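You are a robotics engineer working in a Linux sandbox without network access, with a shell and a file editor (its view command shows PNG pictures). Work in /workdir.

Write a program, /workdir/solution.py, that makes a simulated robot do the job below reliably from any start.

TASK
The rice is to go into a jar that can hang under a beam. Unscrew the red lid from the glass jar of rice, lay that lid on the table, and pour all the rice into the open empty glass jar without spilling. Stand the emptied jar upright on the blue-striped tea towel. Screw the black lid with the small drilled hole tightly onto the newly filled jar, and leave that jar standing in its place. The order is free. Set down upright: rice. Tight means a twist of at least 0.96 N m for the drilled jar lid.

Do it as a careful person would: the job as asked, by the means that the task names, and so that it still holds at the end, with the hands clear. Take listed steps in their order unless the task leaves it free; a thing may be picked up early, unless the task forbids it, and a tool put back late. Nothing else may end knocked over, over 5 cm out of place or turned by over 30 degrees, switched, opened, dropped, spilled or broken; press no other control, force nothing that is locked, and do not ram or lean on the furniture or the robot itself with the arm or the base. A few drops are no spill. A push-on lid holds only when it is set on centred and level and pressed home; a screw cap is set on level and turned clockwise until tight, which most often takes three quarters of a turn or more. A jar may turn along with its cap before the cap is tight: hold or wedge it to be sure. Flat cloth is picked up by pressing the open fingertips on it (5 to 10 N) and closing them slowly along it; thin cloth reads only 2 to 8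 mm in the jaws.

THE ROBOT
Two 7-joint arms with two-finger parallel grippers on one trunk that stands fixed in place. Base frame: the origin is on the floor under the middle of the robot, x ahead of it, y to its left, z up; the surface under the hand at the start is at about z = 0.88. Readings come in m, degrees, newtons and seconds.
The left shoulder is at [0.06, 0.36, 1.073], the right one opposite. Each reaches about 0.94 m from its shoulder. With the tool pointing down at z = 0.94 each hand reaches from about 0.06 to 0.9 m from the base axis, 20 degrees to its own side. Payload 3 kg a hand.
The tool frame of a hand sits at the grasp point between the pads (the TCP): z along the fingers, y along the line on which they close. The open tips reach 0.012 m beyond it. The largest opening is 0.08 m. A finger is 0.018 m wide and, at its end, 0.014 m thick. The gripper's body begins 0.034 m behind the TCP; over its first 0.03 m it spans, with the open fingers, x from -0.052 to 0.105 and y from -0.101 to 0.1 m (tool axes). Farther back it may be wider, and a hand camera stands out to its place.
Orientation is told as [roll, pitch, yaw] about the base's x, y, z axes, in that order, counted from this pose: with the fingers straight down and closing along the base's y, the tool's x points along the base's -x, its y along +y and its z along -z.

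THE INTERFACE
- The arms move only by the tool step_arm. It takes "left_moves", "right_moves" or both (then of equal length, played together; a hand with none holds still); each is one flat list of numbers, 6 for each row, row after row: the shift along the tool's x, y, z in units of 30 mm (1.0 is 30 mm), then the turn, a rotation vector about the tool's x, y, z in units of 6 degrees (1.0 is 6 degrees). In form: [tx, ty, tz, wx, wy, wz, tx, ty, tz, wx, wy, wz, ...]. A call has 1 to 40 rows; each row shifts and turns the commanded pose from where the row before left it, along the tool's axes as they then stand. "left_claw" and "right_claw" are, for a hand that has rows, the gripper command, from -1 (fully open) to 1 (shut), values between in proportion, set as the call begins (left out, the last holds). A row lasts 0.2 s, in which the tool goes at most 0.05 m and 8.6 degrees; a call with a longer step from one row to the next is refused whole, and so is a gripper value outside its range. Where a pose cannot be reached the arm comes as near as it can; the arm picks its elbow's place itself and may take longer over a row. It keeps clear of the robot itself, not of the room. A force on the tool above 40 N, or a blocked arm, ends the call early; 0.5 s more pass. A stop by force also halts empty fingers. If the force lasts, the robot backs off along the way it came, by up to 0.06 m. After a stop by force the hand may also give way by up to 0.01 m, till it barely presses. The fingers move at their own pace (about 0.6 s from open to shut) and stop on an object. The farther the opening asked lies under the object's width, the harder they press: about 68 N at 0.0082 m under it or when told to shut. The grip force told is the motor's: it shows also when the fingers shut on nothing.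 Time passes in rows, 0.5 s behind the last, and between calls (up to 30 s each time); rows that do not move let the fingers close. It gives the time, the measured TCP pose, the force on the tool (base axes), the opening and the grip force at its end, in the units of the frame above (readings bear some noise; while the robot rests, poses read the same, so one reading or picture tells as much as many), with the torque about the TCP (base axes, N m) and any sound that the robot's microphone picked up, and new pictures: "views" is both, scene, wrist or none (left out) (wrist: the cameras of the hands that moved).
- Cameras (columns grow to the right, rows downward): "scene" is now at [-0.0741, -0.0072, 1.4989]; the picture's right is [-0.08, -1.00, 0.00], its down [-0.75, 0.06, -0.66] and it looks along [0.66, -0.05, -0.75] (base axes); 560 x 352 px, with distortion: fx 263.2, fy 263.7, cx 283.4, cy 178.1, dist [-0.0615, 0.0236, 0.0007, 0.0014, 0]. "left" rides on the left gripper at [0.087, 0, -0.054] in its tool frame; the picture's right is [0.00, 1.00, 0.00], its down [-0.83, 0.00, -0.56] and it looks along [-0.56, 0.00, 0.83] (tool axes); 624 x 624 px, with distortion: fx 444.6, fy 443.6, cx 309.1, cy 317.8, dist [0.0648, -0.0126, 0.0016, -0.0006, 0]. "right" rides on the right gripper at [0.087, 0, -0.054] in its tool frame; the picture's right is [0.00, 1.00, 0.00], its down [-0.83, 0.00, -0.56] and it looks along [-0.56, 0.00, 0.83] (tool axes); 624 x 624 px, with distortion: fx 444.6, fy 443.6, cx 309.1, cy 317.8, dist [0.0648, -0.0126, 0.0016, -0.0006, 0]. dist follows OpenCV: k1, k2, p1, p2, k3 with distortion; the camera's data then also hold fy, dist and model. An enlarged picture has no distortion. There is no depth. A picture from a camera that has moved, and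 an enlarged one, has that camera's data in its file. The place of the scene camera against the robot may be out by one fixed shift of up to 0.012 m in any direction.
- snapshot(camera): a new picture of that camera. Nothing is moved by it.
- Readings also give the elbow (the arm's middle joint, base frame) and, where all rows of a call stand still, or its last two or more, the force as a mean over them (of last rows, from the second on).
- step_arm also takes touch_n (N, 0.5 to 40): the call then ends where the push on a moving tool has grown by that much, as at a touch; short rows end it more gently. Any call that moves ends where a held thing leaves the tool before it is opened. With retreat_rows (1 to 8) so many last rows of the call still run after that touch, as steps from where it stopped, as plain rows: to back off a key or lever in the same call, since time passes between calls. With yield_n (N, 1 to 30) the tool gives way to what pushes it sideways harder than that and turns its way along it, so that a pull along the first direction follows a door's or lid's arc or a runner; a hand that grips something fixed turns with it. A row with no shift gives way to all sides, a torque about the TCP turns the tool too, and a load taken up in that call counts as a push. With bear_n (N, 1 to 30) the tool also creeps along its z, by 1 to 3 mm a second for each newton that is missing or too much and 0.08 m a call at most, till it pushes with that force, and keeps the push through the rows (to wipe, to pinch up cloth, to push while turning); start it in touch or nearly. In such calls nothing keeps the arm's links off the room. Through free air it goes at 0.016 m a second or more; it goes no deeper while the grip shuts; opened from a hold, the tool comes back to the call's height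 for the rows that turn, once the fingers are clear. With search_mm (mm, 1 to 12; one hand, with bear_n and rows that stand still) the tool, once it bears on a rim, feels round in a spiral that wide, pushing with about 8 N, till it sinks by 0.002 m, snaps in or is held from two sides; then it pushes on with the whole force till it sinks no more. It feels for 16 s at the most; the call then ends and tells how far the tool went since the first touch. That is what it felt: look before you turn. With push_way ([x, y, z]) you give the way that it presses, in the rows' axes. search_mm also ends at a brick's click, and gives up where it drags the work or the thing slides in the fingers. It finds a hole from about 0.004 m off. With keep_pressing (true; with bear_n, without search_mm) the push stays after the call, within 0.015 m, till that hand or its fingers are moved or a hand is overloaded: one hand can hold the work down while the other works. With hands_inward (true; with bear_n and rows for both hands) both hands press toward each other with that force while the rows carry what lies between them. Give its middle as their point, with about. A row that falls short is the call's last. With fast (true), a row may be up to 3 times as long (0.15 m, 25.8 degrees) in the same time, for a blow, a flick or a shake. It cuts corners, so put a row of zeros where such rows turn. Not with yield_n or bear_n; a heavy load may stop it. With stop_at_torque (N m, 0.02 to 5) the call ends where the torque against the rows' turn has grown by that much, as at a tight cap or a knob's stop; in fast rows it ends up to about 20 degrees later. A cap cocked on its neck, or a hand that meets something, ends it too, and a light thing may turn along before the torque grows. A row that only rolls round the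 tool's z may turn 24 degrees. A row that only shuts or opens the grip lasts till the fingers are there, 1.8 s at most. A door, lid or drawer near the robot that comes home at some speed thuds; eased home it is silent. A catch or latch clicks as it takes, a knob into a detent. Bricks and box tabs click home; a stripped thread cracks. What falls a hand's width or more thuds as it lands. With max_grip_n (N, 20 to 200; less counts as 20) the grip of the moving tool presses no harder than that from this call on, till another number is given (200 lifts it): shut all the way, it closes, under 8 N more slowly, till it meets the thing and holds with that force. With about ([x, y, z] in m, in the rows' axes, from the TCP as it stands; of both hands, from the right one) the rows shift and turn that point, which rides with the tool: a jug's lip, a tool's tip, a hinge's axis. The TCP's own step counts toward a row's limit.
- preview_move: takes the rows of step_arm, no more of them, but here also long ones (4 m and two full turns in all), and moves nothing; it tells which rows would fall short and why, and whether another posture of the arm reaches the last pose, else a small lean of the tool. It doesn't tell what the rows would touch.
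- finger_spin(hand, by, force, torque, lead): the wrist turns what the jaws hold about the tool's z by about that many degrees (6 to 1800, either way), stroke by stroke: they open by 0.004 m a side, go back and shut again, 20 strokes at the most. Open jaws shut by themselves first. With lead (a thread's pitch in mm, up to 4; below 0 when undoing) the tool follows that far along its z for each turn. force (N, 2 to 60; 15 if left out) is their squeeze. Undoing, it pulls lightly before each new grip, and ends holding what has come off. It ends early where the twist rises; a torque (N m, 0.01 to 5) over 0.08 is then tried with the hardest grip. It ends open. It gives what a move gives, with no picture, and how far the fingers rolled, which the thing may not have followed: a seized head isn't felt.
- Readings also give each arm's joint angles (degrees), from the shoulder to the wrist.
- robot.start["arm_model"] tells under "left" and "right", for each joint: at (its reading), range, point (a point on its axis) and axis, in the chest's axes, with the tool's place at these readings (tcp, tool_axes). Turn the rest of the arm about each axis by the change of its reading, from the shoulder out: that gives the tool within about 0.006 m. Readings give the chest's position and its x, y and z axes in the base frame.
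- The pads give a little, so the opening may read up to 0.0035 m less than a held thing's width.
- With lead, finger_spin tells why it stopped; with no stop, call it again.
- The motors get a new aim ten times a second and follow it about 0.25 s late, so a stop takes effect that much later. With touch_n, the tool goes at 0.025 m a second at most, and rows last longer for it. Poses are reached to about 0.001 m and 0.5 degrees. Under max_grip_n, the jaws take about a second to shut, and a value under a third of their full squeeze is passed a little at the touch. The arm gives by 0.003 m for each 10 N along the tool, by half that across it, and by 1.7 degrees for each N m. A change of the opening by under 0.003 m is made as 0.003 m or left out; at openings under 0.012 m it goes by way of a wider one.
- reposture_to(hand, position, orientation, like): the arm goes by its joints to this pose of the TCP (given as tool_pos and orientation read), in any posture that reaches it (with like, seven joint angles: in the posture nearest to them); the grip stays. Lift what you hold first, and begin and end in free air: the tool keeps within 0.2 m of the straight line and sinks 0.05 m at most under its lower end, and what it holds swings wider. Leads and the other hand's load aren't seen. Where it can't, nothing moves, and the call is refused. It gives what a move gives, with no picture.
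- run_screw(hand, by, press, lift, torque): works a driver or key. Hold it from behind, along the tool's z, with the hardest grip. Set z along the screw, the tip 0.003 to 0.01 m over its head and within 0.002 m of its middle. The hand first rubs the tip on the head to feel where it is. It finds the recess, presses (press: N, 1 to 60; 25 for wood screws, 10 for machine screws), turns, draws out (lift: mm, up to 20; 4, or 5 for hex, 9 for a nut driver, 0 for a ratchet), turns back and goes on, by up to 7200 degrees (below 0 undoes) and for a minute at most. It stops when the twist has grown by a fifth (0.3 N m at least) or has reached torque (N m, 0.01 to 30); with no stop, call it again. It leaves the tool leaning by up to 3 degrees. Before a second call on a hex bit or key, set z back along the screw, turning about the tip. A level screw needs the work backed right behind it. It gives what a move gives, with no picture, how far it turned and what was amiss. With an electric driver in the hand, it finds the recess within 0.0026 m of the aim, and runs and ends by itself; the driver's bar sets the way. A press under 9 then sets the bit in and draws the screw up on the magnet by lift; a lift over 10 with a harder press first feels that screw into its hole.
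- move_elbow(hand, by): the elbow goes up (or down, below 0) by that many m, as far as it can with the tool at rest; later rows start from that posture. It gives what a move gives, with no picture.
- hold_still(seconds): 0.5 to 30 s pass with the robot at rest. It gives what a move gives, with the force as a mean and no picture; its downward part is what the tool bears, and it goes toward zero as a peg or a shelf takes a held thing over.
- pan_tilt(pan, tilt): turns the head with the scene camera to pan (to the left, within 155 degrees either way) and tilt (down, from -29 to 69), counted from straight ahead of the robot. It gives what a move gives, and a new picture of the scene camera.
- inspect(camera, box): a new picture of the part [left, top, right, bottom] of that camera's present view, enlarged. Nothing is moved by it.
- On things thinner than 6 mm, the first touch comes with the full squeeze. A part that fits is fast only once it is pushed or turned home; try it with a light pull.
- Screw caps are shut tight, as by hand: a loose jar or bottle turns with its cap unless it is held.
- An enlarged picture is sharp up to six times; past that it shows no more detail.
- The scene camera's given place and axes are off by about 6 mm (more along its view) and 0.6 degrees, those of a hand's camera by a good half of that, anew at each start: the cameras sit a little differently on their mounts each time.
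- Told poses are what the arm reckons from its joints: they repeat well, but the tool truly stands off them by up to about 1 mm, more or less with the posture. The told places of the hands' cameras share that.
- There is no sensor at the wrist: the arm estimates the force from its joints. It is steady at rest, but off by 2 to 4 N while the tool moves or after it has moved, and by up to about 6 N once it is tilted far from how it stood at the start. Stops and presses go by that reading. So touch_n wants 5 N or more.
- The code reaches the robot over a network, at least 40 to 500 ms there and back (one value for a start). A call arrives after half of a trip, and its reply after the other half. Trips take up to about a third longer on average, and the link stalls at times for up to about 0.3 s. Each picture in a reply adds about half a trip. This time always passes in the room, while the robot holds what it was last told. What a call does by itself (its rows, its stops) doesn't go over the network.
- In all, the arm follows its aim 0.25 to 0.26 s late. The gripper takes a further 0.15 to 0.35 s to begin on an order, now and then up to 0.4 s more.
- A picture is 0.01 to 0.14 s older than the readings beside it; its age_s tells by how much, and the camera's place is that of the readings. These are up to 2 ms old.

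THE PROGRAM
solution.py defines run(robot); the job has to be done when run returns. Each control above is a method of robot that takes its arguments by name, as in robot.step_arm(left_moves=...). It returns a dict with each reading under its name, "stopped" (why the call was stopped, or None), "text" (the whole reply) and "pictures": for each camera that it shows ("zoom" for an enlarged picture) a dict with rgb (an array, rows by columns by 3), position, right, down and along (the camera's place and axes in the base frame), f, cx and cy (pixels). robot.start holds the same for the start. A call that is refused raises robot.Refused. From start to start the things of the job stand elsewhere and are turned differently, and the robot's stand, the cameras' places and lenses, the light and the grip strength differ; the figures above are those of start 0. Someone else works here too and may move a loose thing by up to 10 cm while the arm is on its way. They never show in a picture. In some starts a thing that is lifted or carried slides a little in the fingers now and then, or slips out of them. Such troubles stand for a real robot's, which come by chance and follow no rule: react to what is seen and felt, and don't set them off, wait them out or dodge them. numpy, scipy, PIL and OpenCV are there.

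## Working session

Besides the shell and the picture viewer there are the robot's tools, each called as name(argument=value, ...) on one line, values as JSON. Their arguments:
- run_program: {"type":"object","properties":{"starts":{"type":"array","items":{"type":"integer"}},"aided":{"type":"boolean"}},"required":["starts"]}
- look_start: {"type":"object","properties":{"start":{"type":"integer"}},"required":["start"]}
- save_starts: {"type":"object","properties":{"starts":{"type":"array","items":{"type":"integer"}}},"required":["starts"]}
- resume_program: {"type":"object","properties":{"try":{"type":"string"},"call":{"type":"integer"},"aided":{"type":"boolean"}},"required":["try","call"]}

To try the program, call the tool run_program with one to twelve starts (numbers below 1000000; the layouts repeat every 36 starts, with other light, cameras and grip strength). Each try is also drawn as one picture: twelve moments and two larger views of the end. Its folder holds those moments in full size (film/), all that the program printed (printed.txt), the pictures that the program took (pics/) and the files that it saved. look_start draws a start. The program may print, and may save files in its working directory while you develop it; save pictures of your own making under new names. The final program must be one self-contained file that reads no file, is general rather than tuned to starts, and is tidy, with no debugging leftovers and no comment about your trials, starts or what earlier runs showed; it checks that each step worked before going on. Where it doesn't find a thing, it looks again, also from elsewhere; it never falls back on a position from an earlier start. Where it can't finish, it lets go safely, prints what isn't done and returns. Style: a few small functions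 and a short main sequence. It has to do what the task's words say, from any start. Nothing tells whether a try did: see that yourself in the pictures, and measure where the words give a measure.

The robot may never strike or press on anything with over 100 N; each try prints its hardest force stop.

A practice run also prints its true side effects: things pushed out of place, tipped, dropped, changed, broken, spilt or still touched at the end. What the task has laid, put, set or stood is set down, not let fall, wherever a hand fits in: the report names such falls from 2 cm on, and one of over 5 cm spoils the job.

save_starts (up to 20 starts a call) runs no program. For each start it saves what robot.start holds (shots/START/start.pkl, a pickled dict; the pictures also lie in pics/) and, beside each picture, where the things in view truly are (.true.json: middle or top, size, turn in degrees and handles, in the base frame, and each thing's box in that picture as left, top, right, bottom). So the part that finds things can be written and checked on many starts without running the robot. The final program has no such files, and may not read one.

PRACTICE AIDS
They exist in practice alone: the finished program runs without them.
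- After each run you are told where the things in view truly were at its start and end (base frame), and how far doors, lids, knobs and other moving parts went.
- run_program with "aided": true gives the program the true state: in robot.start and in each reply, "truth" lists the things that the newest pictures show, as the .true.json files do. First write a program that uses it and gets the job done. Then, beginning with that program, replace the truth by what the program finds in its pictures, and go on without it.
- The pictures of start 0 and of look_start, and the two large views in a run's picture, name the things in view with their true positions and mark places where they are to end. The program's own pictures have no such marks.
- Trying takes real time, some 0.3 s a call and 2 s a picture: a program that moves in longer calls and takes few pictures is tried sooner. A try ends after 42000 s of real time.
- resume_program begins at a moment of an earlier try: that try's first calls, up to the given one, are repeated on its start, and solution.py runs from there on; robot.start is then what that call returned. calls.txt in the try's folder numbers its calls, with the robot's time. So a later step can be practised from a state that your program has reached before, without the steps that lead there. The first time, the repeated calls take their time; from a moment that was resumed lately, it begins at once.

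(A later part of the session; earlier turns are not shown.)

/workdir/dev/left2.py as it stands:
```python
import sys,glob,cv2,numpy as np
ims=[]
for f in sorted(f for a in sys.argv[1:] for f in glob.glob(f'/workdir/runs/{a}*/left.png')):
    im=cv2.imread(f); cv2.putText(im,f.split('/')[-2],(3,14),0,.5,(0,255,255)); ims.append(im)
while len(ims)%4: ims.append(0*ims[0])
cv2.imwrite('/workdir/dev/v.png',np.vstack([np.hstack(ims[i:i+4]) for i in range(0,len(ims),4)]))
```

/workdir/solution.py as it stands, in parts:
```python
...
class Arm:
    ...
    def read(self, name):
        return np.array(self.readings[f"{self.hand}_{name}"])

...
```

run_program(starts=[342,316,327,136,183,149], aided=true)

```text
start 342: the program ran to its end; ended at 654 s after 282 calls; force stops 0; side effects: none; picture: runs/059_start342/film.png
truly, at the start (base frame, m): rice jar middle [0.682, -0.052, 0.942], turned -68.0 degrees; jam jar middle [0.754, -0.274, 0.942], turned -151.0 degrees; tea towel middle [0.758, 0.333, 0.881], its own corners [[0.537, 0.295, 0.882], [0.707, 0.122, 0.881], [0.969, 0.371, 0.882], [0.799, 0.544, 0.882]], 100% lying open
truly, at the end (base frame, m): rice jar middle [0.755, 0.338, 0.943], turned -1.0 degrees; jam jar middle [0.754, -0.276, 0.942], turned -157.0 degrees; tea towel middle [0.758, 0.333, 0.881], its own corners [[0.537, 0.295, 0.882], [0.707, 0.122, 0.881], [0.969, 0.371, 0.882], [0.799, 0.544, 0.882]], 100% lying open
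Done.

start 316: the program ran to its end; ended at 485 s after 249 calls; force stops 0; side effects: none; picture: runs/059_start316/film.png
truly, at the start (base frame, m): rice jar middle [0.608, -0.266, 0.942], turned 58.0 degrees; jam jar middle [0.45, -0.067, 0.942], turned 101.0 degrees; tea towel middle [0.546, 0.404, 0.881], its own corners [[0.325, 0.366, 0.882], [0.495, 0.192, 0.881], [0.757, 0.441, 0.882], [0.587, 0.615, 0.882]], 100% lying open; jar lid middle [0.608, -0.266, 1.001], turned 58.0 degrees
truly, at the end (base frame, m): rice jar middle [0.541, 0.418, 0.943], turned 148.0 degrees; jam jar middle [0.451, -0.066, 0.942], turned 99.0 degrees; tea towel middle [0.546, 0.404, 0.881], its own corners [[0.325, 0.366, 0.882], [0.495, 0.192, 0.881], [0.757, 0.441, 0.882], [0.587, 0.615, 0.882]], 100% lying open
truly, parts that move: drill driver chuck turns from 0 (shut) to 360 (open) degrees: 0 at the start, 0 to 0 on the way, 0 at the end; gear slider slides from 0 (shut) to 10 (open) mm: 0 at the start, 0 to 0 on the way, 0 at the end; drill driver direction switch slides from -4 (shut) to 4 (open) mm: 4 at the start, 4 to 4 on the way, 4 at the end; drill driver trigger slides from 0 (shut) to 9 (open) mm: -0 at the start, -0 to -0 on the way, -0 at the end; drill driver battery release turns from 0 (shut) to 10 (open) degrees: -0 at the start, -0 to -0 on the way, -0 at the end
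Done.

start 327: the program ran to its end; ended at 512 s after 268 calls; force stops 0; side effects: none; picture: runs/059_start327/film.png
truly, at the start (base frame, m): rice jar middle [0.701, -0.281, 0.942], turned 102.0 degrees; jam jar middle [0.662, -0.106, 0.942], turned 85.0 degrees; tea towel middle [0.617, 0.404, 0.881], its own corners [[0.396, 0.366, 0.882], [0.566, 0.192, 0.881], [0.827, 0.441, 0.882], [0.657, 0.615, 0.882]], 100% lying open; jar lid middle [0.701, -0.281, 1.001], turned 102.0 degrees
truly, at the end (base frame, m): rice jar middle [0.604, 0.415, 0.943], turned -169.0 degrees; jam jar middle [0.66, -0.106, 0.942], turned 83.0 degrees; tea towel middle [0.617, 0.404, 0.881], its own corners [[0.396, 0.366, 0.882], [0.566, 0.192, 0.881], [0.827, 0.441, 0.882], [0.657, 0.615, 0.882]], 100% lying open
truly, parts that move: drill driver chuck turns from 0 (shut) to 360 (open) degrees: 0 at the start, 0 to 0 on the way, 0 at the end; gear slider slides from 0 (shut) to 10 (open) mm: 0 at the start, 0 to 0 on the way, 0 at the end; drill driver direction switch slides from -4 (shut) to 4 (open) mm: 4 at the start, 4 to 4 on the way, 4 at the end; drill driver trigger slides from 0 (shut) to 9 (open) mm: -0 at the start, -0 to -0 on the way, -0 at the end; drill driver battery release turns from 0 (shut) to 10 (open) degrees: -0 at the start, -0 to -0 on the way, -0 at the end
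Done.

start 136: the program ran to its end; ended at 588 s after 281 calls; force stops 0; side effects: none; picture: runs/059_start136/film.png
truly, at the start (base frame, m): rice jar middle [0.608, -0.266, 0.942], turned 58.0 degrees; jam jar middle [0.45, -0.067, 0.942], turned 101.0 degrees; tea towel middle [0.546, 0.404, 0.881], its own corners [[0.325, 0.366, 0.882], [0.495, 0.192, 0.881], [0.757, 0.441, 0.882], [0.587, 0.615, 0.882]], 100% lying open; jar lid middle [0.608, -0.266, 1.001], turned 58.0 degrees; drilled jar lid middle [0.354, 0.127, 0.885], turned -45.0 degrees
truly, at the end (base frame, m): rice jar middle [0.541, 0.419, 0.943], turned 92.0 degrees; jam jar middle [0.449, -0.066, 0.942], turned 98.0 degrees; tea towel middle [0.546, 0.404, 0.881], its own corners [[0.325, 0.366, 0.882], [0.495, 0.192, 0.881], [0.757, 0.441, 0.882], [0.587, 0.615, 0.882]], 100% lying open
truly, parts that move: drill driver chuck turns from 0 (shut) to 360 (open) degrees: 0 at the start, 0 to 0 on the way, 0 at the end; drill driver trigger slides from 0 (shut) to 9 (open) mm: -0 at the start, -0 to -0 on the way, -0 at the end; drill driver battery release turns from 0 (shut) to 10 (open) degrees: -0 at the start, -0 to -0 on the way, -0 at the end
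Done.

start 183: the program ran to its end; ended at 519 s after 257 calls; force stops 0; side effects: none; picture: runs/059_start183/film.png
truly, at the start (base frame, m): rice jar middle [0.702, -0.281, 0.942], turned 102.0 degrees; jam jar middle [0.662, -0.106, 0.942], turned 85.0 degrees; tea towel middle [0.617, 0.404, 0.881], its own corners [[0.395, 0.366, 0.882], [0.566, 0.193, 0.881], [0.827, 0.442, 0.882], [0.657, 0.615, 0.882]], 100% lying open; jar lid middle [0.702, -0.281, 1.001], turned 102.0 degrees
truly, at the end (base frame, m): rice jar middle [0.61, 0.415, 0.943], turned -174.0 degrees; jam jar middle [0.662, -0.108, 0.942], turned 83.0 degrees; tea towel middle [0.617, 0.404, 0.881], its own corners [[0.395, 0.366, 0.882], [0.566, 0.193, 0.881], [0.827, 0.442, 0.882], [0.657, 0.615, 0.882]], 100% lying open
truly, parts that move: drill driver chuck turns from 0 (shut) to 360 (open) degrees: 0 at the start, 0 to 0 on the way, 0 at the end; drill driver trigger slides from 0 (shut) to 9 (open) mm: -0 at the start, -0 to -0 on the way, -0 at the end; gear slider slides from 0 (shut) to 10 (open) mm: 0 at the start, 0 to 0 on the way, 0 at the end; drill driver direction switch slides from -4 (shut) to 4 (open) mm: 4 at the start, 4 to 4 on the way, 4 at the end; drill driver battery release turns from 0 (shut) to 10 (open) degrees: -0 at the start, -0 to -0 on the way, -0 at the end
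Done.

start 149: the program ran to its end; ended at 660 s after 289 calls; force stops 0; side effects: none; picture: runs/059_start149/film.png
truly, at the start (base frame, m): rice jar middle [0.374, -0.255, 0.942], turned -29.0 degrees; jam jar middle [0.419, -0.015, 0.942], turned 105.0 degrees; tea towel middle [0.672, 0.249, 0.881], its own corners [[0.488, 0.379, 0.882], [0.486, 0.136, 0.881], [0.847, 0.127, 0.882], [0.85, 0.37, 0.882]], 100% lying open; drill driver chuck middle [0.613, -0.455, 1.098], turned to 0.0 degrees (shut 0.0, open 360.0); jar lid middle [0.374, -0.255, 1.001], turned -29.0 degrees; drill driver direction switch middle [0.567, -0.526, 1.062], slid to 0.004 (shut -0.004, open 0.004); drill driver trigger middle [0.58, -0.513, 1.043], slid to -0.0 (shut 0.0, open 0.009); drill driver middle [0.56, -0.536, 1.017], turned 55.0 degrees; timber block middle [0.54, -0.16, 0.902], turned -86.0 degrees; wood screw middle [0.546, -0.349, 0.887], turned 166.0 degrees; wood screw middle [0.514, -0.35, 0.887], turned 16.0 degrees; wood screw middle [0.557, -0.351, 0.887], turned -149.0 degrees; wood screw middle [0.528, -0.351, 0.887], turned -19.0 degrees; screw tin middle [0.53, -0.35, 0.888], turned -90.0 degrees; cross screwdriver middle [0.67, -0.35, 0.895], turned -82.0 degrees; wood screw middle [0.503, -0.35, 0.887], turned -29.0 degrees
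truly, at the end (base frame, m): rice jar middle [0.666, 0.272, 0.943], turned 34.0 degrees; jam jar middle [0.42, -0.015, 0.942], turned 104.0 degrees; tea towel middle [0.672, 0.249, 0.881], its own corners [[0.488, 0.379, 0.882], [0.486, 0.136, 0.881], [0.847, 0.127, 0.882], [0.85, 0.37, 0.882]], 100% lying open; gear slider middle [0.564, -0.541, 1.133], slid to 0.0 (shut 0.0, open 0.01); drill driver direction switch middle [0.567, -0.526, 1.062], slid to 0.004 (shut -0.004, open 0.004); drill driver chuck middle [0.613, -0.455, 1.098], turned to 0.0 degrees (shut 0.0, open 360.0); drill driver middle [0.56, -0.536, 1.017], turned 55.0 degrees; drill driver trigger middle [0.58, -0.513, 1.043], slid to -0.0 (shut 0.0, open 0.009); drilled jar lid middle [0.42, -0.015, 1.001], turned 99.0 degrees; battery pack middle [0.574, -0.523, 0.906], turned 53.0 degrees
truly, parts that move: drill driver chuck turns from 0 (shut) to 360 (open) degrees: 0 at the start, 0 to 0 on the way, 0 at the end; drill driver direction switch slides from -4 (shut) to 4 (open) mm: 4 at the start, 4 to 4 on the way, 4 at the end; drill driver trigger slides from 0 (shut) to 9 (open) mm: -0 at the start, -0 to -0 on the way, -0 at the end; drill driver battery release turns from 0 (shut) to 10 (open) degrees: -0 at the start, -0 to -0 on the way, -0 at the end; gear slider slides from 0 (shut) to 10 (open) mm: 0 at the start, 0 to 0 on the way, 0 at the end
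Done.
```

```bash
cd /workdir; python3 dev/left2.py 059; python3 dev/sum.py 059 | cut -c1-230 | head -60; for r in runs/059_*; do echo $r; grep graininess $r/log.txt | tr '\n' ' '; echo; sed -n '/ cap /,/ tighten/p' $r/log.txt | grep "touch_n': 6\|search" | cut -c1-90; done
```

```text
== 059_start136 ['275', 't=577']
  cam ['[2.1966 0.1295 2.    ]', '[-4.9207 -0.9566  2.    ]'] min match 0.58 errs 2 1 0 1 1 0 1 1 1 1 1 2 1 2 2 2
  slips 0,0.0/0,-0 0,0.0/1,-1 0,0.0/1,0 0,0.0/2,-0 0,0.0/1,-0 -6,0.0/-5,0 -6,0.0/-5,0
   84 t=145 shift rice jar  
   261 t=550    right [0.4491, -0.0643, 1.0074] F [-0.4, -2.3, 1.0] Tz 0.07 -0.17 w 0.0665 g 63.6 ight hand): the torque grew by the amount asked; the commanded pose is now 
== 059_start149 ['281', 't=647']
  cam ['[ 0.4885 -1.4226  2.    ]', '[ 1.7068  2.2593 -4.    ]'] min match 0.58 errs 2 1 1 1 0 0 0 1 1 1 1 2 1 2 2 1
  slips 6,0.0/6,0 6,0.0/5,0 6,0.0/6,-0 6,0.0/5,0 6,0.0/6,0 6,0.0/6,0 6,0.0/5,0
   82 t=159 shift rice jar  
   226 t=524    right [0.4213, -0.0156, 1.0118] F [0.5, 2.5, 1.1] Tz -0.09 0.0 w 0.0684 g 68.3 ght hand): it sank and bears again, or is held from two sides; the commanded p
   265 t=614    right [0.421, -0.0131, 1.008] F [1.6, 1.1, 0.8] Tz 0.05 0.24 w 0.0676 g 67.6 ight hand): the torque grew by the amount asked; the commanded pose is now the m
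== 059_start183 ['251', 't=509']
  cam ['[-1.0555 -0.6996 -2.    ]', '[-1.5351 -1.5262 -2.    ]'] min match 0.61 errs 0 2 2 1 1 1 2 1 0 3 5 2 2 1
  slips 0,0.0/1,0 0,0.0/1,0 0,0.0/1,0 0,0.0/1,-0 0,0.0/1,0 2,0.0/1,-0 2,0.0/1,0
   237 t=481    right [0.6592, -0.1078, 1.0061] F [-0.9, -1.1, -0.4] Tz -0.27 0.21 w 0.0682 g 68.0 ight hand): the torque grew by the amount asked; the commanded pose is now
== 059_start316 ['243', 't=475']
  cam ['[-0.0142 -3.0612 -2.    ]', '[-0.1404  1.3803 -2.    ]'] min match 0.56 errs 1 2 1 2 1 1 1 1 0 2 2 1 2 1
  slips -2,0.0/-0,0 -2,0.0/-1,0 -2,0.0/-1,-0 -2,0.0/-0,-0 -2,0.0/-0,0 -2,0.0/-1,0 -2,0.0/-1,-0
   227 t=445    left [0.4514, -0.0665, 1.0071] F [1.0, -1.4, 0.6] Tz -0.03 0.02 w 0.0683 g 68.3 eft hand): the torque grew by the amount asked; the commanded pose is now the
== 059_start327 ['261', 't=501']
  cam ['[-0.4754  2.0741  4.    ]', '[-2.749  -0.0983  6.    ]'] min match 0.56 errs 1 0 1 1 0 1 1 1 1 1 2 1 1 1
  slips -2,0.0/-1,0 -2,0.0/-1,0 -2,0.0/-2,0 -2,0.0/-1,-0 -2,0.0/-1,-0 -2,0.0/-0,0 -2,0.0/-1,0
   247 t=476    right [0.6594, -0.1063, 1.0073] F [0.0, 0.0, -0.2] Tz 0.01 -0.05 w 0.0681 g 68.6 ight hand): the torque grew by the amount asked; the commanded pose is now t
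== 059_start342 ['276', 't=642']
  cam ['[-5.3824  2.7269  2.    ]', '[-0.6753 -0.3915 -0.    ]'] min match 0.58 errs 1 0 1 1 1 1 1 1 1 2 1 2 2 2 2 1 0 0
  slips -2,0.0/-2,0 -2,0.0/-1,-0 0,0.0/-1,0 0,0.0/-1,-0 0,0.0/-1,0 0,0.0/-0,-0 0,0.0/-0,0
   82 t=155 shift second jar  
   242 t=568    right [0.551, -0.0774, 1.0075] F [1.1, 0.7, -0.1] Tz 0.0 -0.06 w 0.0662 g 61.1 ight hand): the torque grew by the amount asked; the commanded pose is now the
   256 t=597 shift second jar  
runs/059_start136
180 t=379   graininess 0.027 lift 0.034 180 t=379   graininess 0.098 lift 0.000 
224 t=468    right {'touch_n': 6} [0.4494, -0.0668, 1.0131] F [-1.6, -0.9, 1.0] Tz 0.23 -0
runs/059_start149
169 t=388   graininess 0.013 lift 0.040 169 t=388   graininess 0.069 lift 0.000 
213 t=488    right {'touch_n': 6} [0.4189, -0.0144, 1.0184] F [-0.3, 0.0, 0.9] Tz 0.03 -0.
215 t=491    right {'touch_n': 6} [0.4189, -0.0143, 1.0185] F [-0.3, 1.3, 1.2] Tz 0.01 -0.
218 t=497    right {'touch_n': 6} [0.4217, -0.0092, 1.0185] F [0.0, 1.2, 1.1] Tz 0.14 0.03
220 t=500    right {'touch_n': 6} [0.4222, -0.0091, 1.0183] F [0.2, 1.7, 0.5] Tz 0.15 0.04
223 t=504    right {'touch_n': 6} [0.4184, -0.0145, 1.0182] F [0.2, 1.7, 1.7] Tz 0.13 0.08
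225 t=507    right {'touch_n': 6} [0.4185, -0.0148, 1.0183] F [1.0, 1.9, 1.3] Tz -0.22 0.0
226 t=524    right {'bear_n': 10, 'search_mm': 5} [0.4213, -0.0156, 1.0118] F [0.5, 2.5, 1
runs/059_start183
154 t=303   graininess 0.022 lift 0.041 154 t=303   graininess 0.108 lift 0.000 
198 t=396    right {'touch_n': 6} [0.6618, -0.1062, 1.014] F [0.1, -0.4, 0.4] Tz -0.03 0.1
200 t=400    right {'touch_n': 6} [0.6617, -0.106, 1.0141] F [0.3, -1.6, -0.6] Tz -0.11 0.
runs/059_start316
154 t=293   graininess 0.021 lift 0.038 154 t=293   graininess 0.105 lift 0.000 
194 t=373    right {'touch_n': 6} [0.4496, -0.0658, 1.013] F [-0.7, 0.2, 2.2] Tz 0.26 0.02
runs/059_start327
156 t=296   graininess 0.025 lift 0.037 156 t=296   graininess 0.090 lift 0.000 
198 t=382    right {'touch_n': 6} [0.6614, -0.1062, 1.0186] F [-1.1, -1.9, 2.1] Tz 0.14 0.
200 t=384    right {'touch_n': 6} [0.6616, -0.1063, 1.0187] F [0.6, -1.3, 2.5] Tz 0.07 -0.
203 t=389    right {'touch_n': 6} [0.6609, -0.1, 1.0192] F [-1.5, -1.7, 1.9] Tz 0.11 -0.01
205 t=392    right {'touch_n': 6} [0.661, -0.0997, 1.0189] F [-1.9, -0.8, -0.1] Tz 0.11 0.
208 t=396    right {'touch_n': 6} [0.6617, -0.106, 1.018] F [-0.6, -1.5, -0.4] Tz 0.17 0.1
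210 t=399    right {'touch_n': 6} [0.6617, -0.1062, 1.0127] F [-0.2, -0.1, 2.3] Tz 0.15 0.
runs/059_start342
166 t=389   graininess 0.018 lift 0.040 166 t=389   graininess 0.091 lift 0.000 
209 t=486    left {'touch_n': 6} [0.5508, -0.0798, 1.0133] F [-0.1, 1.3, 0.1] Tz 0.07 -0.0
```

View /workdir/dev/v.png

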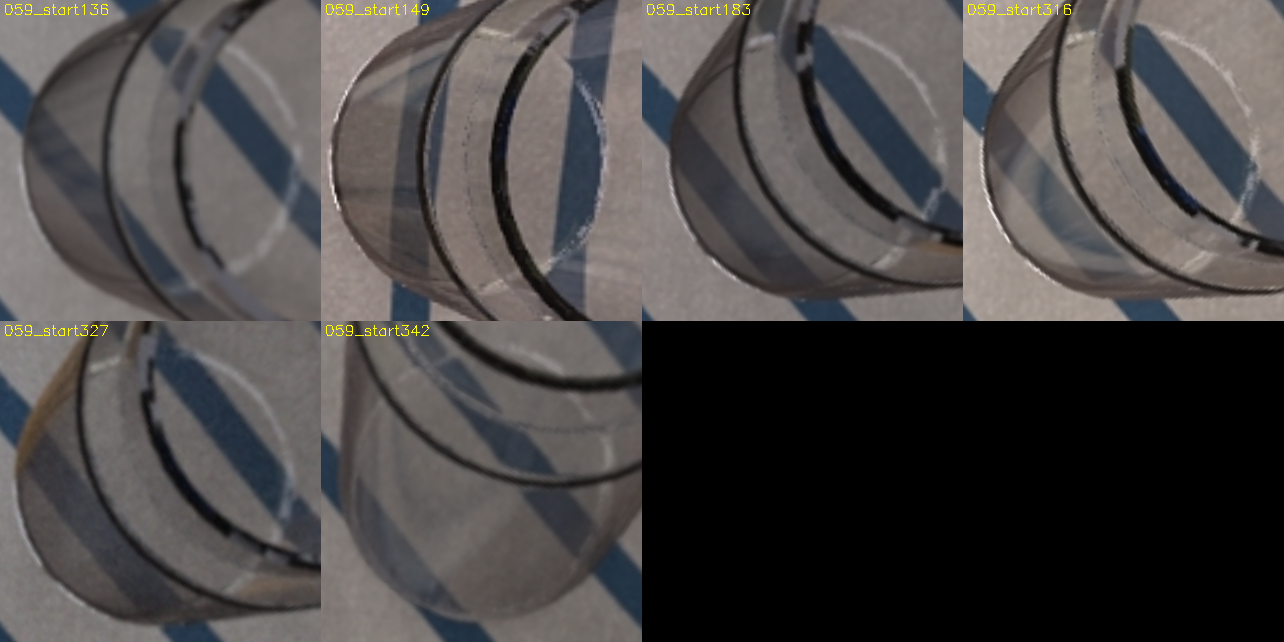

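```bash
cd /workdir; cat dev/build.sh; dev/build.sh; python3 - <<'E'
import ast,re,collections
s=open('/workdir/solution.py').read(); t=ast.parse(s)
defs=set()
for n in ast.walk(t):
    if isinstance(n,(ast.FunctionDef,ast.ClassDef)): defs.add(n.name)
    if isinstance(n,ast.alias): defs.add((n.asname or n.name).split('.')[0])
for n in t.body:
    if isinstance(n,ast.Assign):
        for x in ast.walk(n):
            if isinstance(x,ast.Name) and isinstance(x.ctx,ast.Store): defs.add(x.id)
print('used once:',[d for d in defs if len(re.findall(r'\b'+d+r'\b',s))<2])
for f in ast.walk(t):
    if isinstance(f,ast.FunctionDef):
        st={x.id for x in ast.walk(f) if isinstance(x,ast.Name) and isinstance(x.ctx,ast.Store)}|{a.arg for a in f.args.args}
        ld={x.id for x in ast.walk(f) if isinstance(x,ast.Name) and isinstance(x.ctx,ast.Load)}
        if st-ld-{'_','self'}: print(f.name,st-ld)
print('longest functions',sorted([(f.end_lineno-f.lineno+1,f.name) for f in ast.walk(t) if isinstance(f,ast.FunctionDef)])[-6:])
print([l for l in s.split('\n') if re.search(r'truth|open\(|print\(|pickle|trial|start \d',l)])
E
awk 'length>120' solution.py; cp solution.py dev/final_v14.py; md5sum solution.py
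```

```text
#!/bin/sh
cd /workdir; cat src/*.py > solution.py; [ "$1" = dev ] && cat dev/wrap.py >> solution.py; python3 -m py_compile solution.py && wc -l solution.py
1294 solution.py
used once: ['run']
longest functions [(16, 'hold'), (17, 'tip'), (17, 'turn_over'), (22, 'pour'), (22, 'run'), (30, 'extend')]
['                print(f"While {name}: {trouble}.")', '            print("Not done:", "; ".join(name for name, _ in steps[index:]))', '    print("Done.")']
764fd927a34f8cba7a75142c7bc52bb2  solution.py
```

run_program(starts=[360,369,372,374,376,382,383,385,387,390])

```text
start 360: the program ran to its end; ended at 599 s after 310 calls; force stops 0; side effects: none; picture: runs/060_start360/film.png
truly, at the start (base frame, m): rice jar middle [0.339, -0.392, 0.942], turned 103.0 degrees; jam jar middle [0.226, -0.087, 0.942], turned -48.0 degrees; tea towel middle [0.672, 0.15, 0.881], its own corners [[0.488, 0.279, 0.882], [0.486, 0.036, 0.881], [0.847, 0.027, 0.882], [0.85, 0.27, 0.882]], 100% lying open; jar lid middle [0.339, -0.392, 1.001], turned 103.0 degrees; drill driver chuck middle [0.613, -0.555, 1.098], turned to 0.0 degrees (shut 0.0, open 360.0); gear slider middle [0.564, -0.64, 1.133], slid to 0.0 (shut 0.0, open 0.01); drilled jar lid middle [0.34, 0.09, 0.885], turned -90.0 degrees; drill driver direction switch middle [0.568, -0.626, 1.062], slid to 0.004 (shut -0.004, open 0.004)
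truly, at the end (base frame, m): rice jar middle [0.671, 0.151, 0.943], turned 104.0 degrees; jam jar middle [0.227, -0.092, 0.942], turned -50.0 degrees; tea towel middle [0.672, 0.15, 0.881], its own corners [[0.488, 0.279, 0.882], [0.486, 0.036, 0.881], [0.847, 0.027, 0.882], [0.85, 0.27, 0.882]], 100% lying open; gear slider middle [0.564, -0.64, 1.133], slid to 0.0 (shut 0.0, open 0.01); drill driver chuck middle [0.613, -0.555, 1.098], turned to 0.0 degrees (shut 0.0, open 360.0); drill driver direction switch middle [0.568, -0.626, 1.062], slid to 0.004 (shut -0.004, open 0.004); drill driver middle [0.56, -0.636, 1.017], turned 55.0 degrees; drill driver trigger middle [0.58, -0.613, 1.043], slid to -0.0 (shut 0.0, open 0.009); drill driver battery release middle [0.602, -0.574, 0.91], turned to -0.0 degrees (shut 0.0, open 10.0)
truly, parts that move: drill driver chuck turns from 0 (shut) to 360 (open) degrees: 0 at the start, 0 to 0 on the way, 0 at the end; gear slider slides from 0 (shut) to 10 (open) mm: 0 at the start, 0 to 0 on the way, 0 at the end; drill driver direction switch slides from -4 (shut) to 4 (open) mm: 4 at the start, 4 to 4 on the way, 4 at the end; drill driver trigger slides from 0 (shut) to 9 (open) mm: -0 at the start, -0 to -0 on the way, -0 at the end; drill driver battery release turns from 0 (shut) to 10 (open) degrees: -0 at the start, -0 to -0 on the way, -0 at the end
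While setting the black lid on: the black lid does not sink over the neck.
Done.

start 369: the program ran to its end; ended at 828 s after 383 calls; force stops 0; side effects: none; picture: runs/060_start369/film.png
truly, at the start (base frame, m): rice jar middle [0.396, -0.384, 0.942], turned 161.0 degrees; jam jar middle [0.505, 0.024, 0.942], turned 62.0 degrees; tea towel middle [0.772, 0.2, 0.881], its own corners [[0.588, 0.329, 0.882], [0.586, 0.086, 0.881], [0.947, 0.077, 0.882], [0.95, 0.32, 0.882]], 100% lying open; jar lid middle [0.396, -0.384, 1.001], turned 161.0 degrees; drilled jar lid middle [0.44, 0.14, 0.885], turned -90.0 degrees; drill driver chuck middle [0.713, -0.505, 1.098], turned to 0.0 degrees (shut 0.0, open 360.0); drill driver direction switch middle [0.668, -0.576, 1.062], slid to 0.004 (shut -0.004, open 0.004)
truly, at the end (base frame, m): rice jar middle [0.77, 0.206, 0.943], turned -165.0 degrees; jam jar middle [0.498, 0.025, 0.942], turned 65.0 degrees; tea towel middle [0.772, 0.2, 0.881], its own corners [[0.588, 0.329, 0.882], [0.586, 0.086, 0.881], [0.947, 0.077, 0.882], [0.95, 0.32, 0.882]], 100% lying open; gear slider middle [0.664, -0.59, 1.133], slid to 0.0 (shut 0.0, open 0.01); drill driver direction switch middle [0.668, -0.576, 1.062], slid to 0.004 (shut -0.004, open 0.004); drill driver chuck middle [0.713, -0.505, 1.098], turned to 0.0 degrees (shut 0.0, open 360.0); drill driver middle [0.66, -0.586, 1.017], turned 55.0 degrees; drill driver trigger middle [0.68, -0.563, 1.043], slid to -0.0 (shut 0.0, open 0.009)
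truly, parts that move: drill driver chuck turns from 0 (shut) to 360 (open) degrees: 0 at the start, 0 to 0 on the way, 0 at the end; drill driver direction switch slides from -4 (shut) to 4 (open) mm: 4 at the start, 4 to 4 on the way, 4 at the end; drill driver trigger slides from 0 (shut) to 9 (open) mm: -0 at the start, -0 to -0 on the way, -0 at the end; drill driver battery release turns from 0 (shut) to 10 (open) degrees: -0 at the start, -0 to -0 on the way, -0 at the end; gear slider slides from 0 (shut) to 10 (open) mm: 0 at the start, 0 to 0 on the way, 0 at the end
While pouring the rice: the rice jar has slid too far in the hand.
While setting the black lid on: the black lid does not sink over the neck.
While setting the black lid on: the black lid does not sink over the neck.
Done.

start 372: the program ran to its end; ended at 586 s after 292 calls; force stops 0; side effects: none; picture: runs/060_start372/film.png
truly, at the start (base frame, m): rice jar middle [0.383, -0.374, 0.942], turned -47.0 degrees; jam jar middle [0.263, -0.2, 0.942], turned 54.0 degrees; tea towel middle [0.672, 0.199, 0.881], its own corners [[0.488, 0.329, 0.882], [0.486, 0.086, 0.881], [0.847, 0.077, 0.882], [0.85, 0.32, 0.882]], 100% lying open; gear slider middle [0.564, -0.591, 1.133], slid to 0.0 (shut 0.0, open 0.01); drill driver chuck middle [0.613, -0.505, 1.098], turned to 0.0 degrees (shut 0.0, open 360.0); drill driver direction switch middle [0.567, -0.576, 1.062], slid to 0.004 (shut -0.004, open 0.004); drill driver middle [0.56, -0.586, 1.017], turned 55.0 degrees; drill driver trigger middle [0.58, -0.563, 1.043], slid to -0.0 (shut 0.0, open 0.009); jar lid middle [0.383, -0.374, 1.001], turned -47.0 degrees
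truly, at the end (base frame, m): rice jar middle [0.672, 0.216, 0.943], turned 14.0 degrees; jam jar middle [0.263, -0.198, 0.942], turned 52.0 degrees; tea towel middle [0.672, 0.199, 0.881], its own corners [[0.488, 0.329, 0.882], [0.486, 0.086, 0.881], [0.847, 0.077, 0.882], [0.85, 0.32, 0.882]], 100% lying open; gear slider middle [0.564, -0.591, 1.133], slid to 0.0 (shut 0.0, open 0.01); drill driver chuck middle [0.613, -0.505, 1.098], turned to 0.0 degrees (shut 0.0, open 360.0); drill driver middle [0.56, -0.586, 1.017], turned 55.0 degrees; drill driver trigger middle [0.58, -0.563, 1.043], slid to -0.0 (shut 0.0, open 0.009); battery pack middle [0.574, -0.573, 0.906], turned 53.0 degrees
truly, parts that move: gear slider slides from 0 (shut) to 10 (open) mm: 0 at the start, 0 to 0 on the way, 0 at the end; drill driver chuck turns from 0 (shut) to 360 (open) degrees: 0 at the start, 0 to 0 on the way, 0 at the end; drill driver direction switch slides from -4 (shut) to 4 (open) mm: 4 at the start, 4 to 4 on the way, 4 at the end; drill driver trigger slides from 0 (shut) to 9 (open) mm: -0 at the start, -0 to -0 on the way, -0 at the end; drill driver battery release turns from 0 (shut) to 10 (open) degrees: -0 at the start, -0 to -0 on the way, -0 at the end
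Done.

start 374: the program ran to its end; ended at 529 s after 252 calls; force stops 0; side effects: none; picture: runs/060_start374/film.png
truly, at the start (base frame, m): rice jar middle [0.339, -0.274, 0.942], turned 79.0 degrees; jam jar middle [0.365, 0.074, 0.942], turned 93.0 degrees; tea towel middle [0.722, 0.25, 0.881], its own corners [[0.538, 0.379, 0.882], [0.536, 0.136, 0.881], [0.897, 0.127, 0.882], [0.9, 0.37, 0.882]], 100% lying open; jar lid middle [0.339, -0.274, 1.001], turned 79.0 degrees
truly, at the end (base frame, m): rice jar middle [0.719, 0.257, 0.943], turned 109.0 degrees; jam jar middle [0.366, 0.075, 0.942], turned 91.0 degrees; tea towel middle [0.722, 0.25, 0.881], its own corners [[0.538, 0.379, 0.882], [0.536, 0.136, 0.881], [0.897, 0.127, 0.882], [0.9, 0.37, 0.882]], 100% lying open; gear slider middle [0.614, -0.54, 1.133], slid to 0.0 (shut 0.0, open 0.01); drill driver direction switch middle [0.618, -0.526, 1.062], slid to 0.004 (shut -0.004, open 0.004); drill driver chuck middle [0.663, -0.455, 1.098], turned to 0.0 degrees (shut 0.0, open 360.0); drill driver middle [0.61, -0.536, 1.017], turned 55.0 degrees; drill driver trigger middle [0.63, -0.513, 1.043], slid to -0.0 (shut 0.0, open 0.009)
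truly, parts that move: drill driver chuck turns from 0 (shut) to 360 (open) degrees: 0 at the start, 0 to 0 on the way, 0 at the end; gear slider slides from 0 (shut) to 10 (open) mm: 0 at the start, 0 to 0 on the way, 0 at the end; drill driver direction switch slides from -4 (shut) to 4 (open) mm: 4 at the start, 4 to 4 on the way, 4 at the end; drill driver trigger slides from 0 (shut) to 9 (open) mm: -0 at the start, -0 to -0 on the way, -0 at the end; drill driver battery release turns from 0 (shut) to 10 (open) degrees: -0 at the start, -0 to -0 on the way, -0 at the end
Done.

start 376: the program ran to its end; ended at 476 s after 261 calls; force stops 0; side effects: none; picture: runs/060_start376/film.png
truly, at the start (base frame, m): rice jar middle [0.215, -0.168, 0.942], turned -89.0 degrees; jam jar middle [0.425, -0.189, 0.942], turned -155.0 degrees; tea towel middle [0.672, 0.2, 0.881], its own corners [[0.488, 0.329, 0.882], [0.486, 0.086, 0.881], [0.847, 0.077, 0.882], [0.85, 0.32, 0.882]], 100% lying open; drill driver chuck middle [0.613, -0.505, 1.098], turned to 0.0 degrees (shut 0.0, open 360.0); gear slider middle [0.564, -0.59, 1.133], slid to 0.0 (shut 0.0, open 0.01); drill driver direction switch middle [0.568, -0.576, 1.062], slid to 0.004 (shut -0.004, open 0.004); drill driver trigger middle [0.58, -0.563, 1.043], slid to -0.0 (shut 0.0, open 0.009); drill driver middle [0.56, -0.586, 1.017], turned 55.0 degrees; drill driver battery release middle [0.602, -0.524, 0.91], turned to -0.0 degrees (shut 0.0, open 10.0); wood screw middle [0.529, -0.4, 0.887], turned -19.0 degrees; wood screw middle [0.547, -0.399, 0.887], turned 166.0 degrees; wood screw middle [0.557, -0.4, 0.887], turned -149.0 degrees; wood screw middle [0.514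, -0.399, 0.887], turned 16.0 degrees; wood screw middle [0.503, -0.4, 0.887], turned -29.0 degrees
truly, at the end (base frame, m): rice jar middle [0.669, 0.211, 0.943], turned 1.0 degrees; jam jar middle [0.424, -0.19, 0.942], turned -158.0 degrees; tea towel middle [0.672, 0.2, 0.881], its own corners [[0.488, 0.329, 0.882], [0.486, 0.086, 0.881], [0.847, 0.077, 0.882], [0.85, 0.32, 0.882]], 100% lying open; gear slider middle [0.564, -0.59, 1.133], slid to 0.0 (shut 0.0, open 0.01); drill driver chuck middle [0.613, -0.505, 1.098], turned to 0.0 degrees (shut 0.0, open 360.0); drill driver direction switch middle [0.568, -0.576, 1.062], slid to 0.004 (shut -0.004, open 0.004); drill driver middle [0.56, -0.586, 1.017], turned 55.0 degrees; drill driver trigger middle [0.58, -0.563, 1.043], slid to -0.0 (shut 0.0, open 0.009); battery pack middle [0.574, -0.573, 0.906], turned 53.0 degrees; drill driver battery release middle [0.602, -0.524, 0.91], turned to -0.0 degrees (shut 0.0, open 10.0)
truly, parts that move: drill driver chuck turns from 0 (shut) to 360 (open) degrees: 0 at the start, 0 to 0 on the way, 0 at the end; gear slider slides from 0 (shut) to 10 (open) mm: 0 at the start, 0 to 0 on the way, 0 at the end; drill driver direction switch slides from -4 (shut) to 4 (open) mm: 4 at the start, 4 to 4 on the way, 4 at the end; drill driver trigger slides from 0 (shut) to 9 (open) mm: -0 at the start, -0 to -0 on the way, -0 at the end; drill driver battery release turns from 0 (shut) to 10 (open) degrees: -0 at the start, -0 to -0 on the way, -0 at the end
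Done.

start 382: the program ran to its end; ended at 617 s after 302 calls; force stops 0; side effects: none; picture: runs/060_start382/film.png
truly, at the start (base frame, m): rice jar middle [0.29, -0.276, 0.942], turned 48.0 degrees; jam jar middle [0.249, -0.009, 0.942], turned -158.0 degrees; tea towel middle [0.672, 0.149, 0.881], its own corners [[0.488, 0.279, 0.882], [0.486, 0.036, 0.881], [0.847, 0.027, 0.882], [0.85, 0.27, 0.882]], 100% lying open; drill driver chuck middle [0.613, -0.555, 1.098], turned to 0.0 degrees (shut 0.0, open 360.0); gear slider middle [0.564, -0.641, 1.133], slid to 0.0 (shut 0.0, open 0.01); drill driver direction switch middle [0.567, -0.626, 1.062], slid to 0.004 (shut -0.004, open 0.004); drill driver trigger middle [0.58, -0.613, 1.043], slid to -0.0 (shut 0.0, open 0.009); drill driver middle [0.56, -0.636, 1.017], turned 55.0 degrees; jar lid middle [0.29, -0.276, 1.001], turned 48.0 degrees; timber block middle [0.54, -0.26, 0.902], turned -86.0 degrees; wood screw middle [0.514, -0.45, 0.887], turned 16.0 degrees; wood screw middle [0.546, -0.449, 0.887], turned 166.0 degrees; wood screw middle [0.503, -0.45, 0.887], turned -29.0 degrees; wood screw middle [0.528, -0.451, 0.887], turned -19.0 degrees; screw tin middle [0.53, -0.45, 0.888], turned -90.0 degrees; wood screw middle [0.557, -0.451, 0.887], turned -149.0 degrees
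truly, at the end (base frame, m): rice jar middle [0.67, 0.158, 0.943], turned 77.0 degrees; jam jar middle [0.249, -0.009, 0.942], turned -160.0 degrees; tea towel middle [0.672, 0.149, 0.881], its own corners [[0.488, 0.279, 0.882], [0.486, 0.036, 0.881], [0.847, 0.027, 0.882], [0.85, 0.27, 0.882]], 100% lying open; gear slider middle [0.564, -0.641, 1.133], slid to 0.0 (shut 0.0, open 0.01); drill driver chuck middle [0.613, -0.555, 1.098], turned to 0.0 degrees (shut 0.0, open 360.0); drill driver direction switch middle [0.567, -0.626, 1.062], slid to 0.004 (shut -0.004, open 0.004); drill driver middle [0.56, -0.636, 1.017], turned 55.0 degrees; drill driver trigger middle [0.58, -0.613, 1.043], slid to -0.0 (shut 0.0, open 0.009); drill driver battery release middle [0.602, -0.574, 0.91], turned to -0.0 degrees (shut 0.0, open 10.0)
truly, parts that move: drill driver chuck turns from 0 (shut) to 360 (open) degrees: 0 at the start, 0 to 0 on the way, 0 at the end; gear slider slides from 0 (shut) to 10 (open) mm: 0 at the start, 0 to 0 on the way, 0 at the end; drill driver direction switch slides from -4 (shut) to 4 (open) mm: 4 at the start, 4 to 4 on the way, 4 at the end; drill driver trigger slides from 0 (shut) to 9 (open) mm: -0 at the start, -0 to -0 on the way, -0 at the end; drill driver battery release turns from 0 (shut) to 10 (open) degrees: -0 at the start, -0 to -0 on the way, -0 at the end
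While pouring the rice: the rice jar has slid too far in the hand.
Done.

start 383: the program ran to its end; ended at 563 s after 270 calls; force stops 0; side effects: none; picture: runs/060_start383/film.png
truly, at the start (base frame, m): rice jar middle [0.376, -0.255, 0.942], turned -150.0 degrees; jam jar middle [0.355, 0.027, 0.942], turned 4.0 degrees; tea towel middle [0.672, 0.199, 0.881], its own corners [[0.488, 0.329, 0.882], [0.486, 0.086, 0.881], [0.847, 0.077, 0.882], [0.85, 0.32, 0.882]], 100% lying open; drill driver chuck middle [0.613, -0.505, 1.098], turned to 0.0 degrees (shut 0.0, open 360.0); gear slider middle [0.564, -0.591, 1.133], slid to 0.0 (shut 0.0, open 0.01); jar lid middle [0.376, -0.255, 1.001], turned -150.0 degrees; drill driver direction switch middle [0.567, -0.576, 1.062], slid to 0.004 (shut -0.004, open 0.004); drill driver trigger middle [0.58, -0.563, 1.043], slid to -0.0 (shut 0.0, open 0.009); drill driver middle [0.56, -0.586, 1.017], turned 55.0 degrees; timber block middle [0.54, -0.21, 0.902], turned -86.0 degrees
truly, at the end (base frame, m): rice jar middle [0.671, 0.213, 0.943], turned -120.0 degrees; jam jar middle [0.355, 0.029, 0.942], turned 2.0 degrees; tea towel middle [0.672, 0.199, 0.881], its own corners [[0.488, 0.329, 0.882], [0.486, 0.086, 0.881], [0.847, 0.077, 0.882], [0.85, 0.32, 0.882]], 100% lying open; gear slider middle [0.564, -0.591, 1.133], slid to 0.0 (shut 0.0, open 0.01); drill driver chuck middle [0.613, -0.505, 1.098], turned to 0.0 degrees (shut 0.0, open 360.0); drill driver direction switch middle [0.567, -0.576, 1.062], slid to 0.004 (shut -0.004, open 0.004); drill driver middle [0.56, -0.586, 1.017], turned 55.0 degrees; drill driver trigger middle [0.58, -0.563, 1.043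], slid to -0.0 (shut 0.0, open 0.009); battery pack middle [0.574, -0.573, 0.906], turned 53.0 degrees; drill driver battery release middle [0.602, -0.524, 0.91], turned to -0.0 degrees (shut 0.0, open 10.0)
truly, parts that move: drill driver chuck turns from 0 (shut) to 360 (open) degrees: 0 at the start, 0 to 0 on the way, 0 at the end; gear slider slides from 0 (shut) to 10 (open) mm: 0 at the start, 0 to 0 on the way, 0 at the end; drill driver direction switch slides from -4 (shut) to 4 (open) mm: 4 at the start, 4 to 4 on the way, 4 at the end; drill driver trigger slides from 0 (shut) to 9 (open) mm: -0 at the start, -0 to -0 on the way, -0 at the end; drill driver battery release turns from 0 (shut) to 10 (open) degrees: -0 at the start, -0 to -0 on the way, -0 at the end
Done.

start 385: the program ran to its end; ended at 540 s after 249 calls; force stops 0; side effects: none; picture: runs/060_start385/film.png
truly, at the start (base frame, m): rice jar middle [0.298, -0.297, 0.942], turned 25.0 degrees; jam jar middle [0.518, 0.094, 0.942], turned -51.0 degrees; tea towel middle [0.672, 0.3, 0.881], its own corners [[0.488, 0.429, 0.882], [0.486, 0.186, 0.881], [0.847, 0.177, 0.882], [0.85, 0.42, 0.882]], 100% lying open; drill driver chuck middle [0.613, -0.405, 1.098], turned to 0.0 degrees (shut 0.0, open 360.0); jar lid middle [0.298, -0.297, 1.001], turned 25.0 degrees; drill driver trigger middle [0.58, -0.463, 1.043], slid to -0.0 (shut 0.0, open 0.009); drill driver middle [0.56, -0.486, 1.017], turned 55.0 degrees; timber block middle [0.54, -0.11, 0.902], turned -86.0 degrees; drilled jar lid middle [0.34, 0.24, 0.885], turned -90.0 degrees; wood screw middle [0.514, -0.299, 0.887], turned 16.0 degrees; wood screw middle [0.503, -0.3, 0.887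], turned -29.0 degrees; wood screw middle [0.547, -0.299, 0.887], turned 166.0 degrees; wood screw middle [0.529, -0.3, 0.887], turned -19.0 degrees; screw tin middle [0.53, -0.3, 0.888], turned -90.0 degrees; wood screw middle [0.557, -0.3, 0.887], turned -149.0 degrees
truly, at the end (base frame, m): rice jar middle [0.679, 0.311, 0.943], turned 61.0 degrees; jam jar middle [0.518, 0.095, 0.942], turned -53.0 degrees; tea towel middle [0.672, 0.3, 0.881], its own corners [[0.488, 0.429, 0.882], [0.486, 0.186, 0.881], [0.847, 0.177, 0.882], [0.85, 0.42, 0.882]], 100% lying open; gear slider middle [0.564, -0.49, 1.133], slid to 0.0 (shut 0.0, open 0.01); drill driver middle [0.56, -0.486, 1.017], turned 55.0 degrees; drill driver chuck middle [0.613, -0.405, 1.098], turned to 0.0 degrees (shut 0.0, open 360.0); drill driver trigger middle [0.58, -0.463, 1.043], slid to -0.0 (shut 0.0, open 0.009)
truly, parts that move: drill driver chuck turns from 0 (shut) to 360 (open) degrees: 0 at the start, 0 to 0 on the way, 0 at the end; drill driver trigger slides from 0 (shut) to 9 (open) mm: -0 at the start, -0 to -0 on the way, -0 at the end; drill driver battery release turns from 0 (shut) to 10 (open) degrees: -0 at the start, -0 to -0 on the way, -0 at the end; drill driver direction switch slides from -4 (shut) to 4 (open) mm: 4 at the start, 4 to 4 on the way, 4 at the end; gear slider slides from 0 (shut) to 10 (open) mm: 0 at the start, 0 to 0 on the way, 0 at the end
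Done.

start 387: the program ran to its end; ended at 685 s after 324 calls; force stops 0; side effects: none; picture: runs/060_start387/film.png
truly, at the start (base frame, m): rice jar middle [0.356, -0.315, 0.942], turned 128.0 degrees; jam jar middle [0.361, -0.1, 0.942], turned 68.0 degrees; tea towel middle [0.672, 0.3, 0.881], its own corners [[0.488, 0.429, 0.882], [0.486, 0.186, 0.881], [0.847, 0.177, 0.882], [0.85, 0.42, 0.882]], 100% lying open; drill driver chuck middle [0.613, -0.405, 1.098], turned to 0.0 degrees (shut 0.0, open 360.0); gear slider middle [0.564, -0.49, 1.133], slid to 0.0 (shut 0.0, open 0.01); drill driver direction switch middle [0.568, -0.476, 1.062], slid to 0.004 (shut -0.004, open 0.004); drill driver trigger middle [0.58, -0.463, 1.043], slid to -0.0 (shut 0.0, open 0.009); drill driver middle [0.56, -0.486, 1.017], turned 55.0 degrees; jar lid middle [0.356, -0.315, 1.001], turned 128.0 degrees; drill driver battery release middle [0.602, -0.424, 0.91], turned to -0.0 degrees (shut 0.0, open 10.0); wood screw middle [0.557, -0.3, 0.887], turned -149.0 degrees; wood screw middle [0.529, -0.3, 0.887], turned -19.0 degrees; wood screw middle [0.547, -0.299, 0.887], turned 166.0 degrees; battery pack middle [0.574, -0.473, 0.906], turned 53.0 degrees; wood screw middle [0.514, -0.299, 0.887], turned 16.0 degrees; wood screw middle [0.503, -0.3, 0.887], turned -29.0 degrees
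truly, at the end (base frame, m): rice jar middle [0.689, 0.315, 0.943], turned 165.0 degrees; jam jar middle [0.359, -0.099, 0.942], turned 67.0 degrees; tea towel middle [0.672, 0.3, 0.881], its own corners [[0.488, 0.429, 0.882], [0.486, 0.186, 0.881], [0.847, 0.177, 0.882], [0.85, 0.42, 0.882]], 100% lying open; gear slider middle [0.564, -0.49, 1.133], slid to 0.0 (shut 0.0, open 0.01); drill driver middle [0.56, -0.486, 1.017], turned 55.0 degrees; drill driver chuck middle [0.613, -0.405, 1.098], turned to 0.0 degrees (shut 0.0, open 360.0); drill driver trigger middle [0.58, -0.463, 1.043], slid to -0.0 (shut 0.0, open 0.009)
truly, parts that move: drill driver chuck turns from 0 (shut) to 360 (open) degrees: 0 at the start, 0 to 0 on the way, 0 at the end; gear slider slides from 0 (shut) to 10 (open) mm: 0 at the start, 0 to 0 on the way, 0 at the end; drill driver direction switch slides from -4 (shut) to 4 (open) mm: 4 at the start, 4 to 4 on the way, 4 at the end; drill driver trigger slides from 0 (shut) to 9 (open) mm: -0 at the start, -0 to -0 on the way, -0 at the end; drill driver battery release turns from 0 (shut) to 10 (open) degrees: -0 at the start, -0 to -0 on the way, -0 at the end
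While setting the black lid on: the black lid slipped out of the hand.
Done.

start 390: the program ran to its end; ended at 643 s after 320 calls; force stops 0; side effects: none; picture: runs/060_start390/film.png
truly, at the start (base frame, m): rice jar middle [0.34, -0.375, 0.942], turned 53.0 degrees; jam jar middle [0.456, -0.042, 0.942], turned -81.0 degrees; tea towel middle [0.672, 0.149, 0.881], its own corners [[0.488, 0.279, 0.882], [0.486, 0.036, 0.881], [0.847, 0.027, 0.882], [0.85, 0.27, 0.882]], 100% lying open; drill driver chuck middle [0.613, -0.555, 1.098], turned to 0.0 degrees (shut 0.0, open 360.0); drill driver direction switch middle [0.567, -0.626, 1.062], slid to 0.004 (shut -0.004, open 0.004); drill driver trigger middle [0.58, -0.613, 1.043], slid to -0.0 (shut 0.0, open 0.009); drill driver middle [0.56, -0.636, 1.017], turned 55.0 degrees; jar lid middle [0.34, -0.375, 1.001], turned 53.0 degrees; wood screw middle [0.546, -0.449, 0.887], turned 166.0 degrees; wood screw middle [0.514, -0.45, 0.887], turned 16.0 degrees; wood screw middle [0.528, -0.451, 0.887], turned -19.0 degrees; wood screw middle [0.557, -0.451, 0.887], turned -149.0 degrees; wood screw middle [0.503, -0.45, 0.887], turned -29.0 degrees; screw tin middle [0.53, -0.45, 0.888], turned -90.0 degrees; drill driver battery release middle [0.602, -0.574, 0.91], turned to -0.0 degrees (shut 0.0, open 10.0); cross screwdriver middle [0.67, -0.45, 0.895], turned -82.0 degrees
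truly, at the end (base frame, m): rice jar middle [0.674, 0.155, 0.943], turned 95.0 degrees; jam jar middle [0.457, -0.043, 0.942], turned -82.0 degrees; tea towel middle [0.672, 0.149, 0.881], its own corners [[0.488, 0.279, 0.882], [0.486, 0.036, 0.881], [0.847, 0.027, 0.882], [0.85, 0.27, 0.882]], 100% lying open; gear slider middle [0.564, -0.641, 1.133], slid to 0.0 (shut 0.0, open 0.01); drill driver chuck middle [0.613, -0.555, 1.098], turned to 0.0 degrees (shut 0.0, open 360.0); drill driver direction switch middle [0.567, -0.626, 1.062], slid to 0.004 (shut -0.004, open 0.004); drill driver middle [0.56, -0.636, 1.017], turned 55.0 degrees; drill driver trigger middle [0.58, -0.613, 1.043], slid to -0.0 (shut 0.0, open 0.009); drill driver battery release middle [0.602, -0.574, 0.91], turned to -0.0 degrees (shut 0.0, open 10.0)
truly, parts that move: drill driver chuck turns from 0 (shut) to 360 (open) degrees: 0 at the start, 0 to 0 on the way, 0 at the end; drill driver direction switch slides from -4 (shut) to 4 (open) mm: 4 at the start, 4 to 4 on the way, 4 at the end; drill driver trigger slides from 0 (shut) to 9 (open) mm: -0 at the start, -0 to -0 on the way, -0 at the end; drill driver battery release turns from 0 (shut) to 10 (open) degrees: -0 at the start, -0 to -0 on the way, -0 at the end; gear slider slides from 0 (shut) to 10 (open) mm: 0 at the start, 0 to 0 on the way, 0 at the end
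While pouring the rice: the rice jar has slid too far in the hand.
Done.
```

```bash
cd /workdir; md5sum solution.py; ls runs/060_start360 runs/060_start360/film; tail -5 runs/060_start360/calls.txt; python3 -c "
from PIL import Image; import glob
for f in sorted(glob.glob('runs/060_start360/film/*'))[-3:]+['runs/060_start360/film.png']: print(f,Image.open(f).size)"
```

```text
764fd927a34f8cba7a75142c7bc52bb2  solution.py
runs/060_start360:
calls.txt
film
film.png
pics
printed.txt
solution.py

runs/060_start360/film:
00_0s.png
01_23s.png
02_62s.png
03_86s.png
04_111s.png
05_140s.png
06_197s.png
07_247s.png
08_310s.png
09_385s.png
10_536s.png
11_599s.png
306 591.0 s snapshot
307 593.3 s reposture_to
308 595.6 s reposture_to
309 597.4 s reposture_to
310 599.0 s reposture_to
runs/060_start360/film/09_385s.png (640, 400)
runs/060_start360/film/10_536s.png (640, 400)
runs/060_start360/film/11_599s.png (640, 400)
runs/060_start360/film.png (1280, 1000)
```

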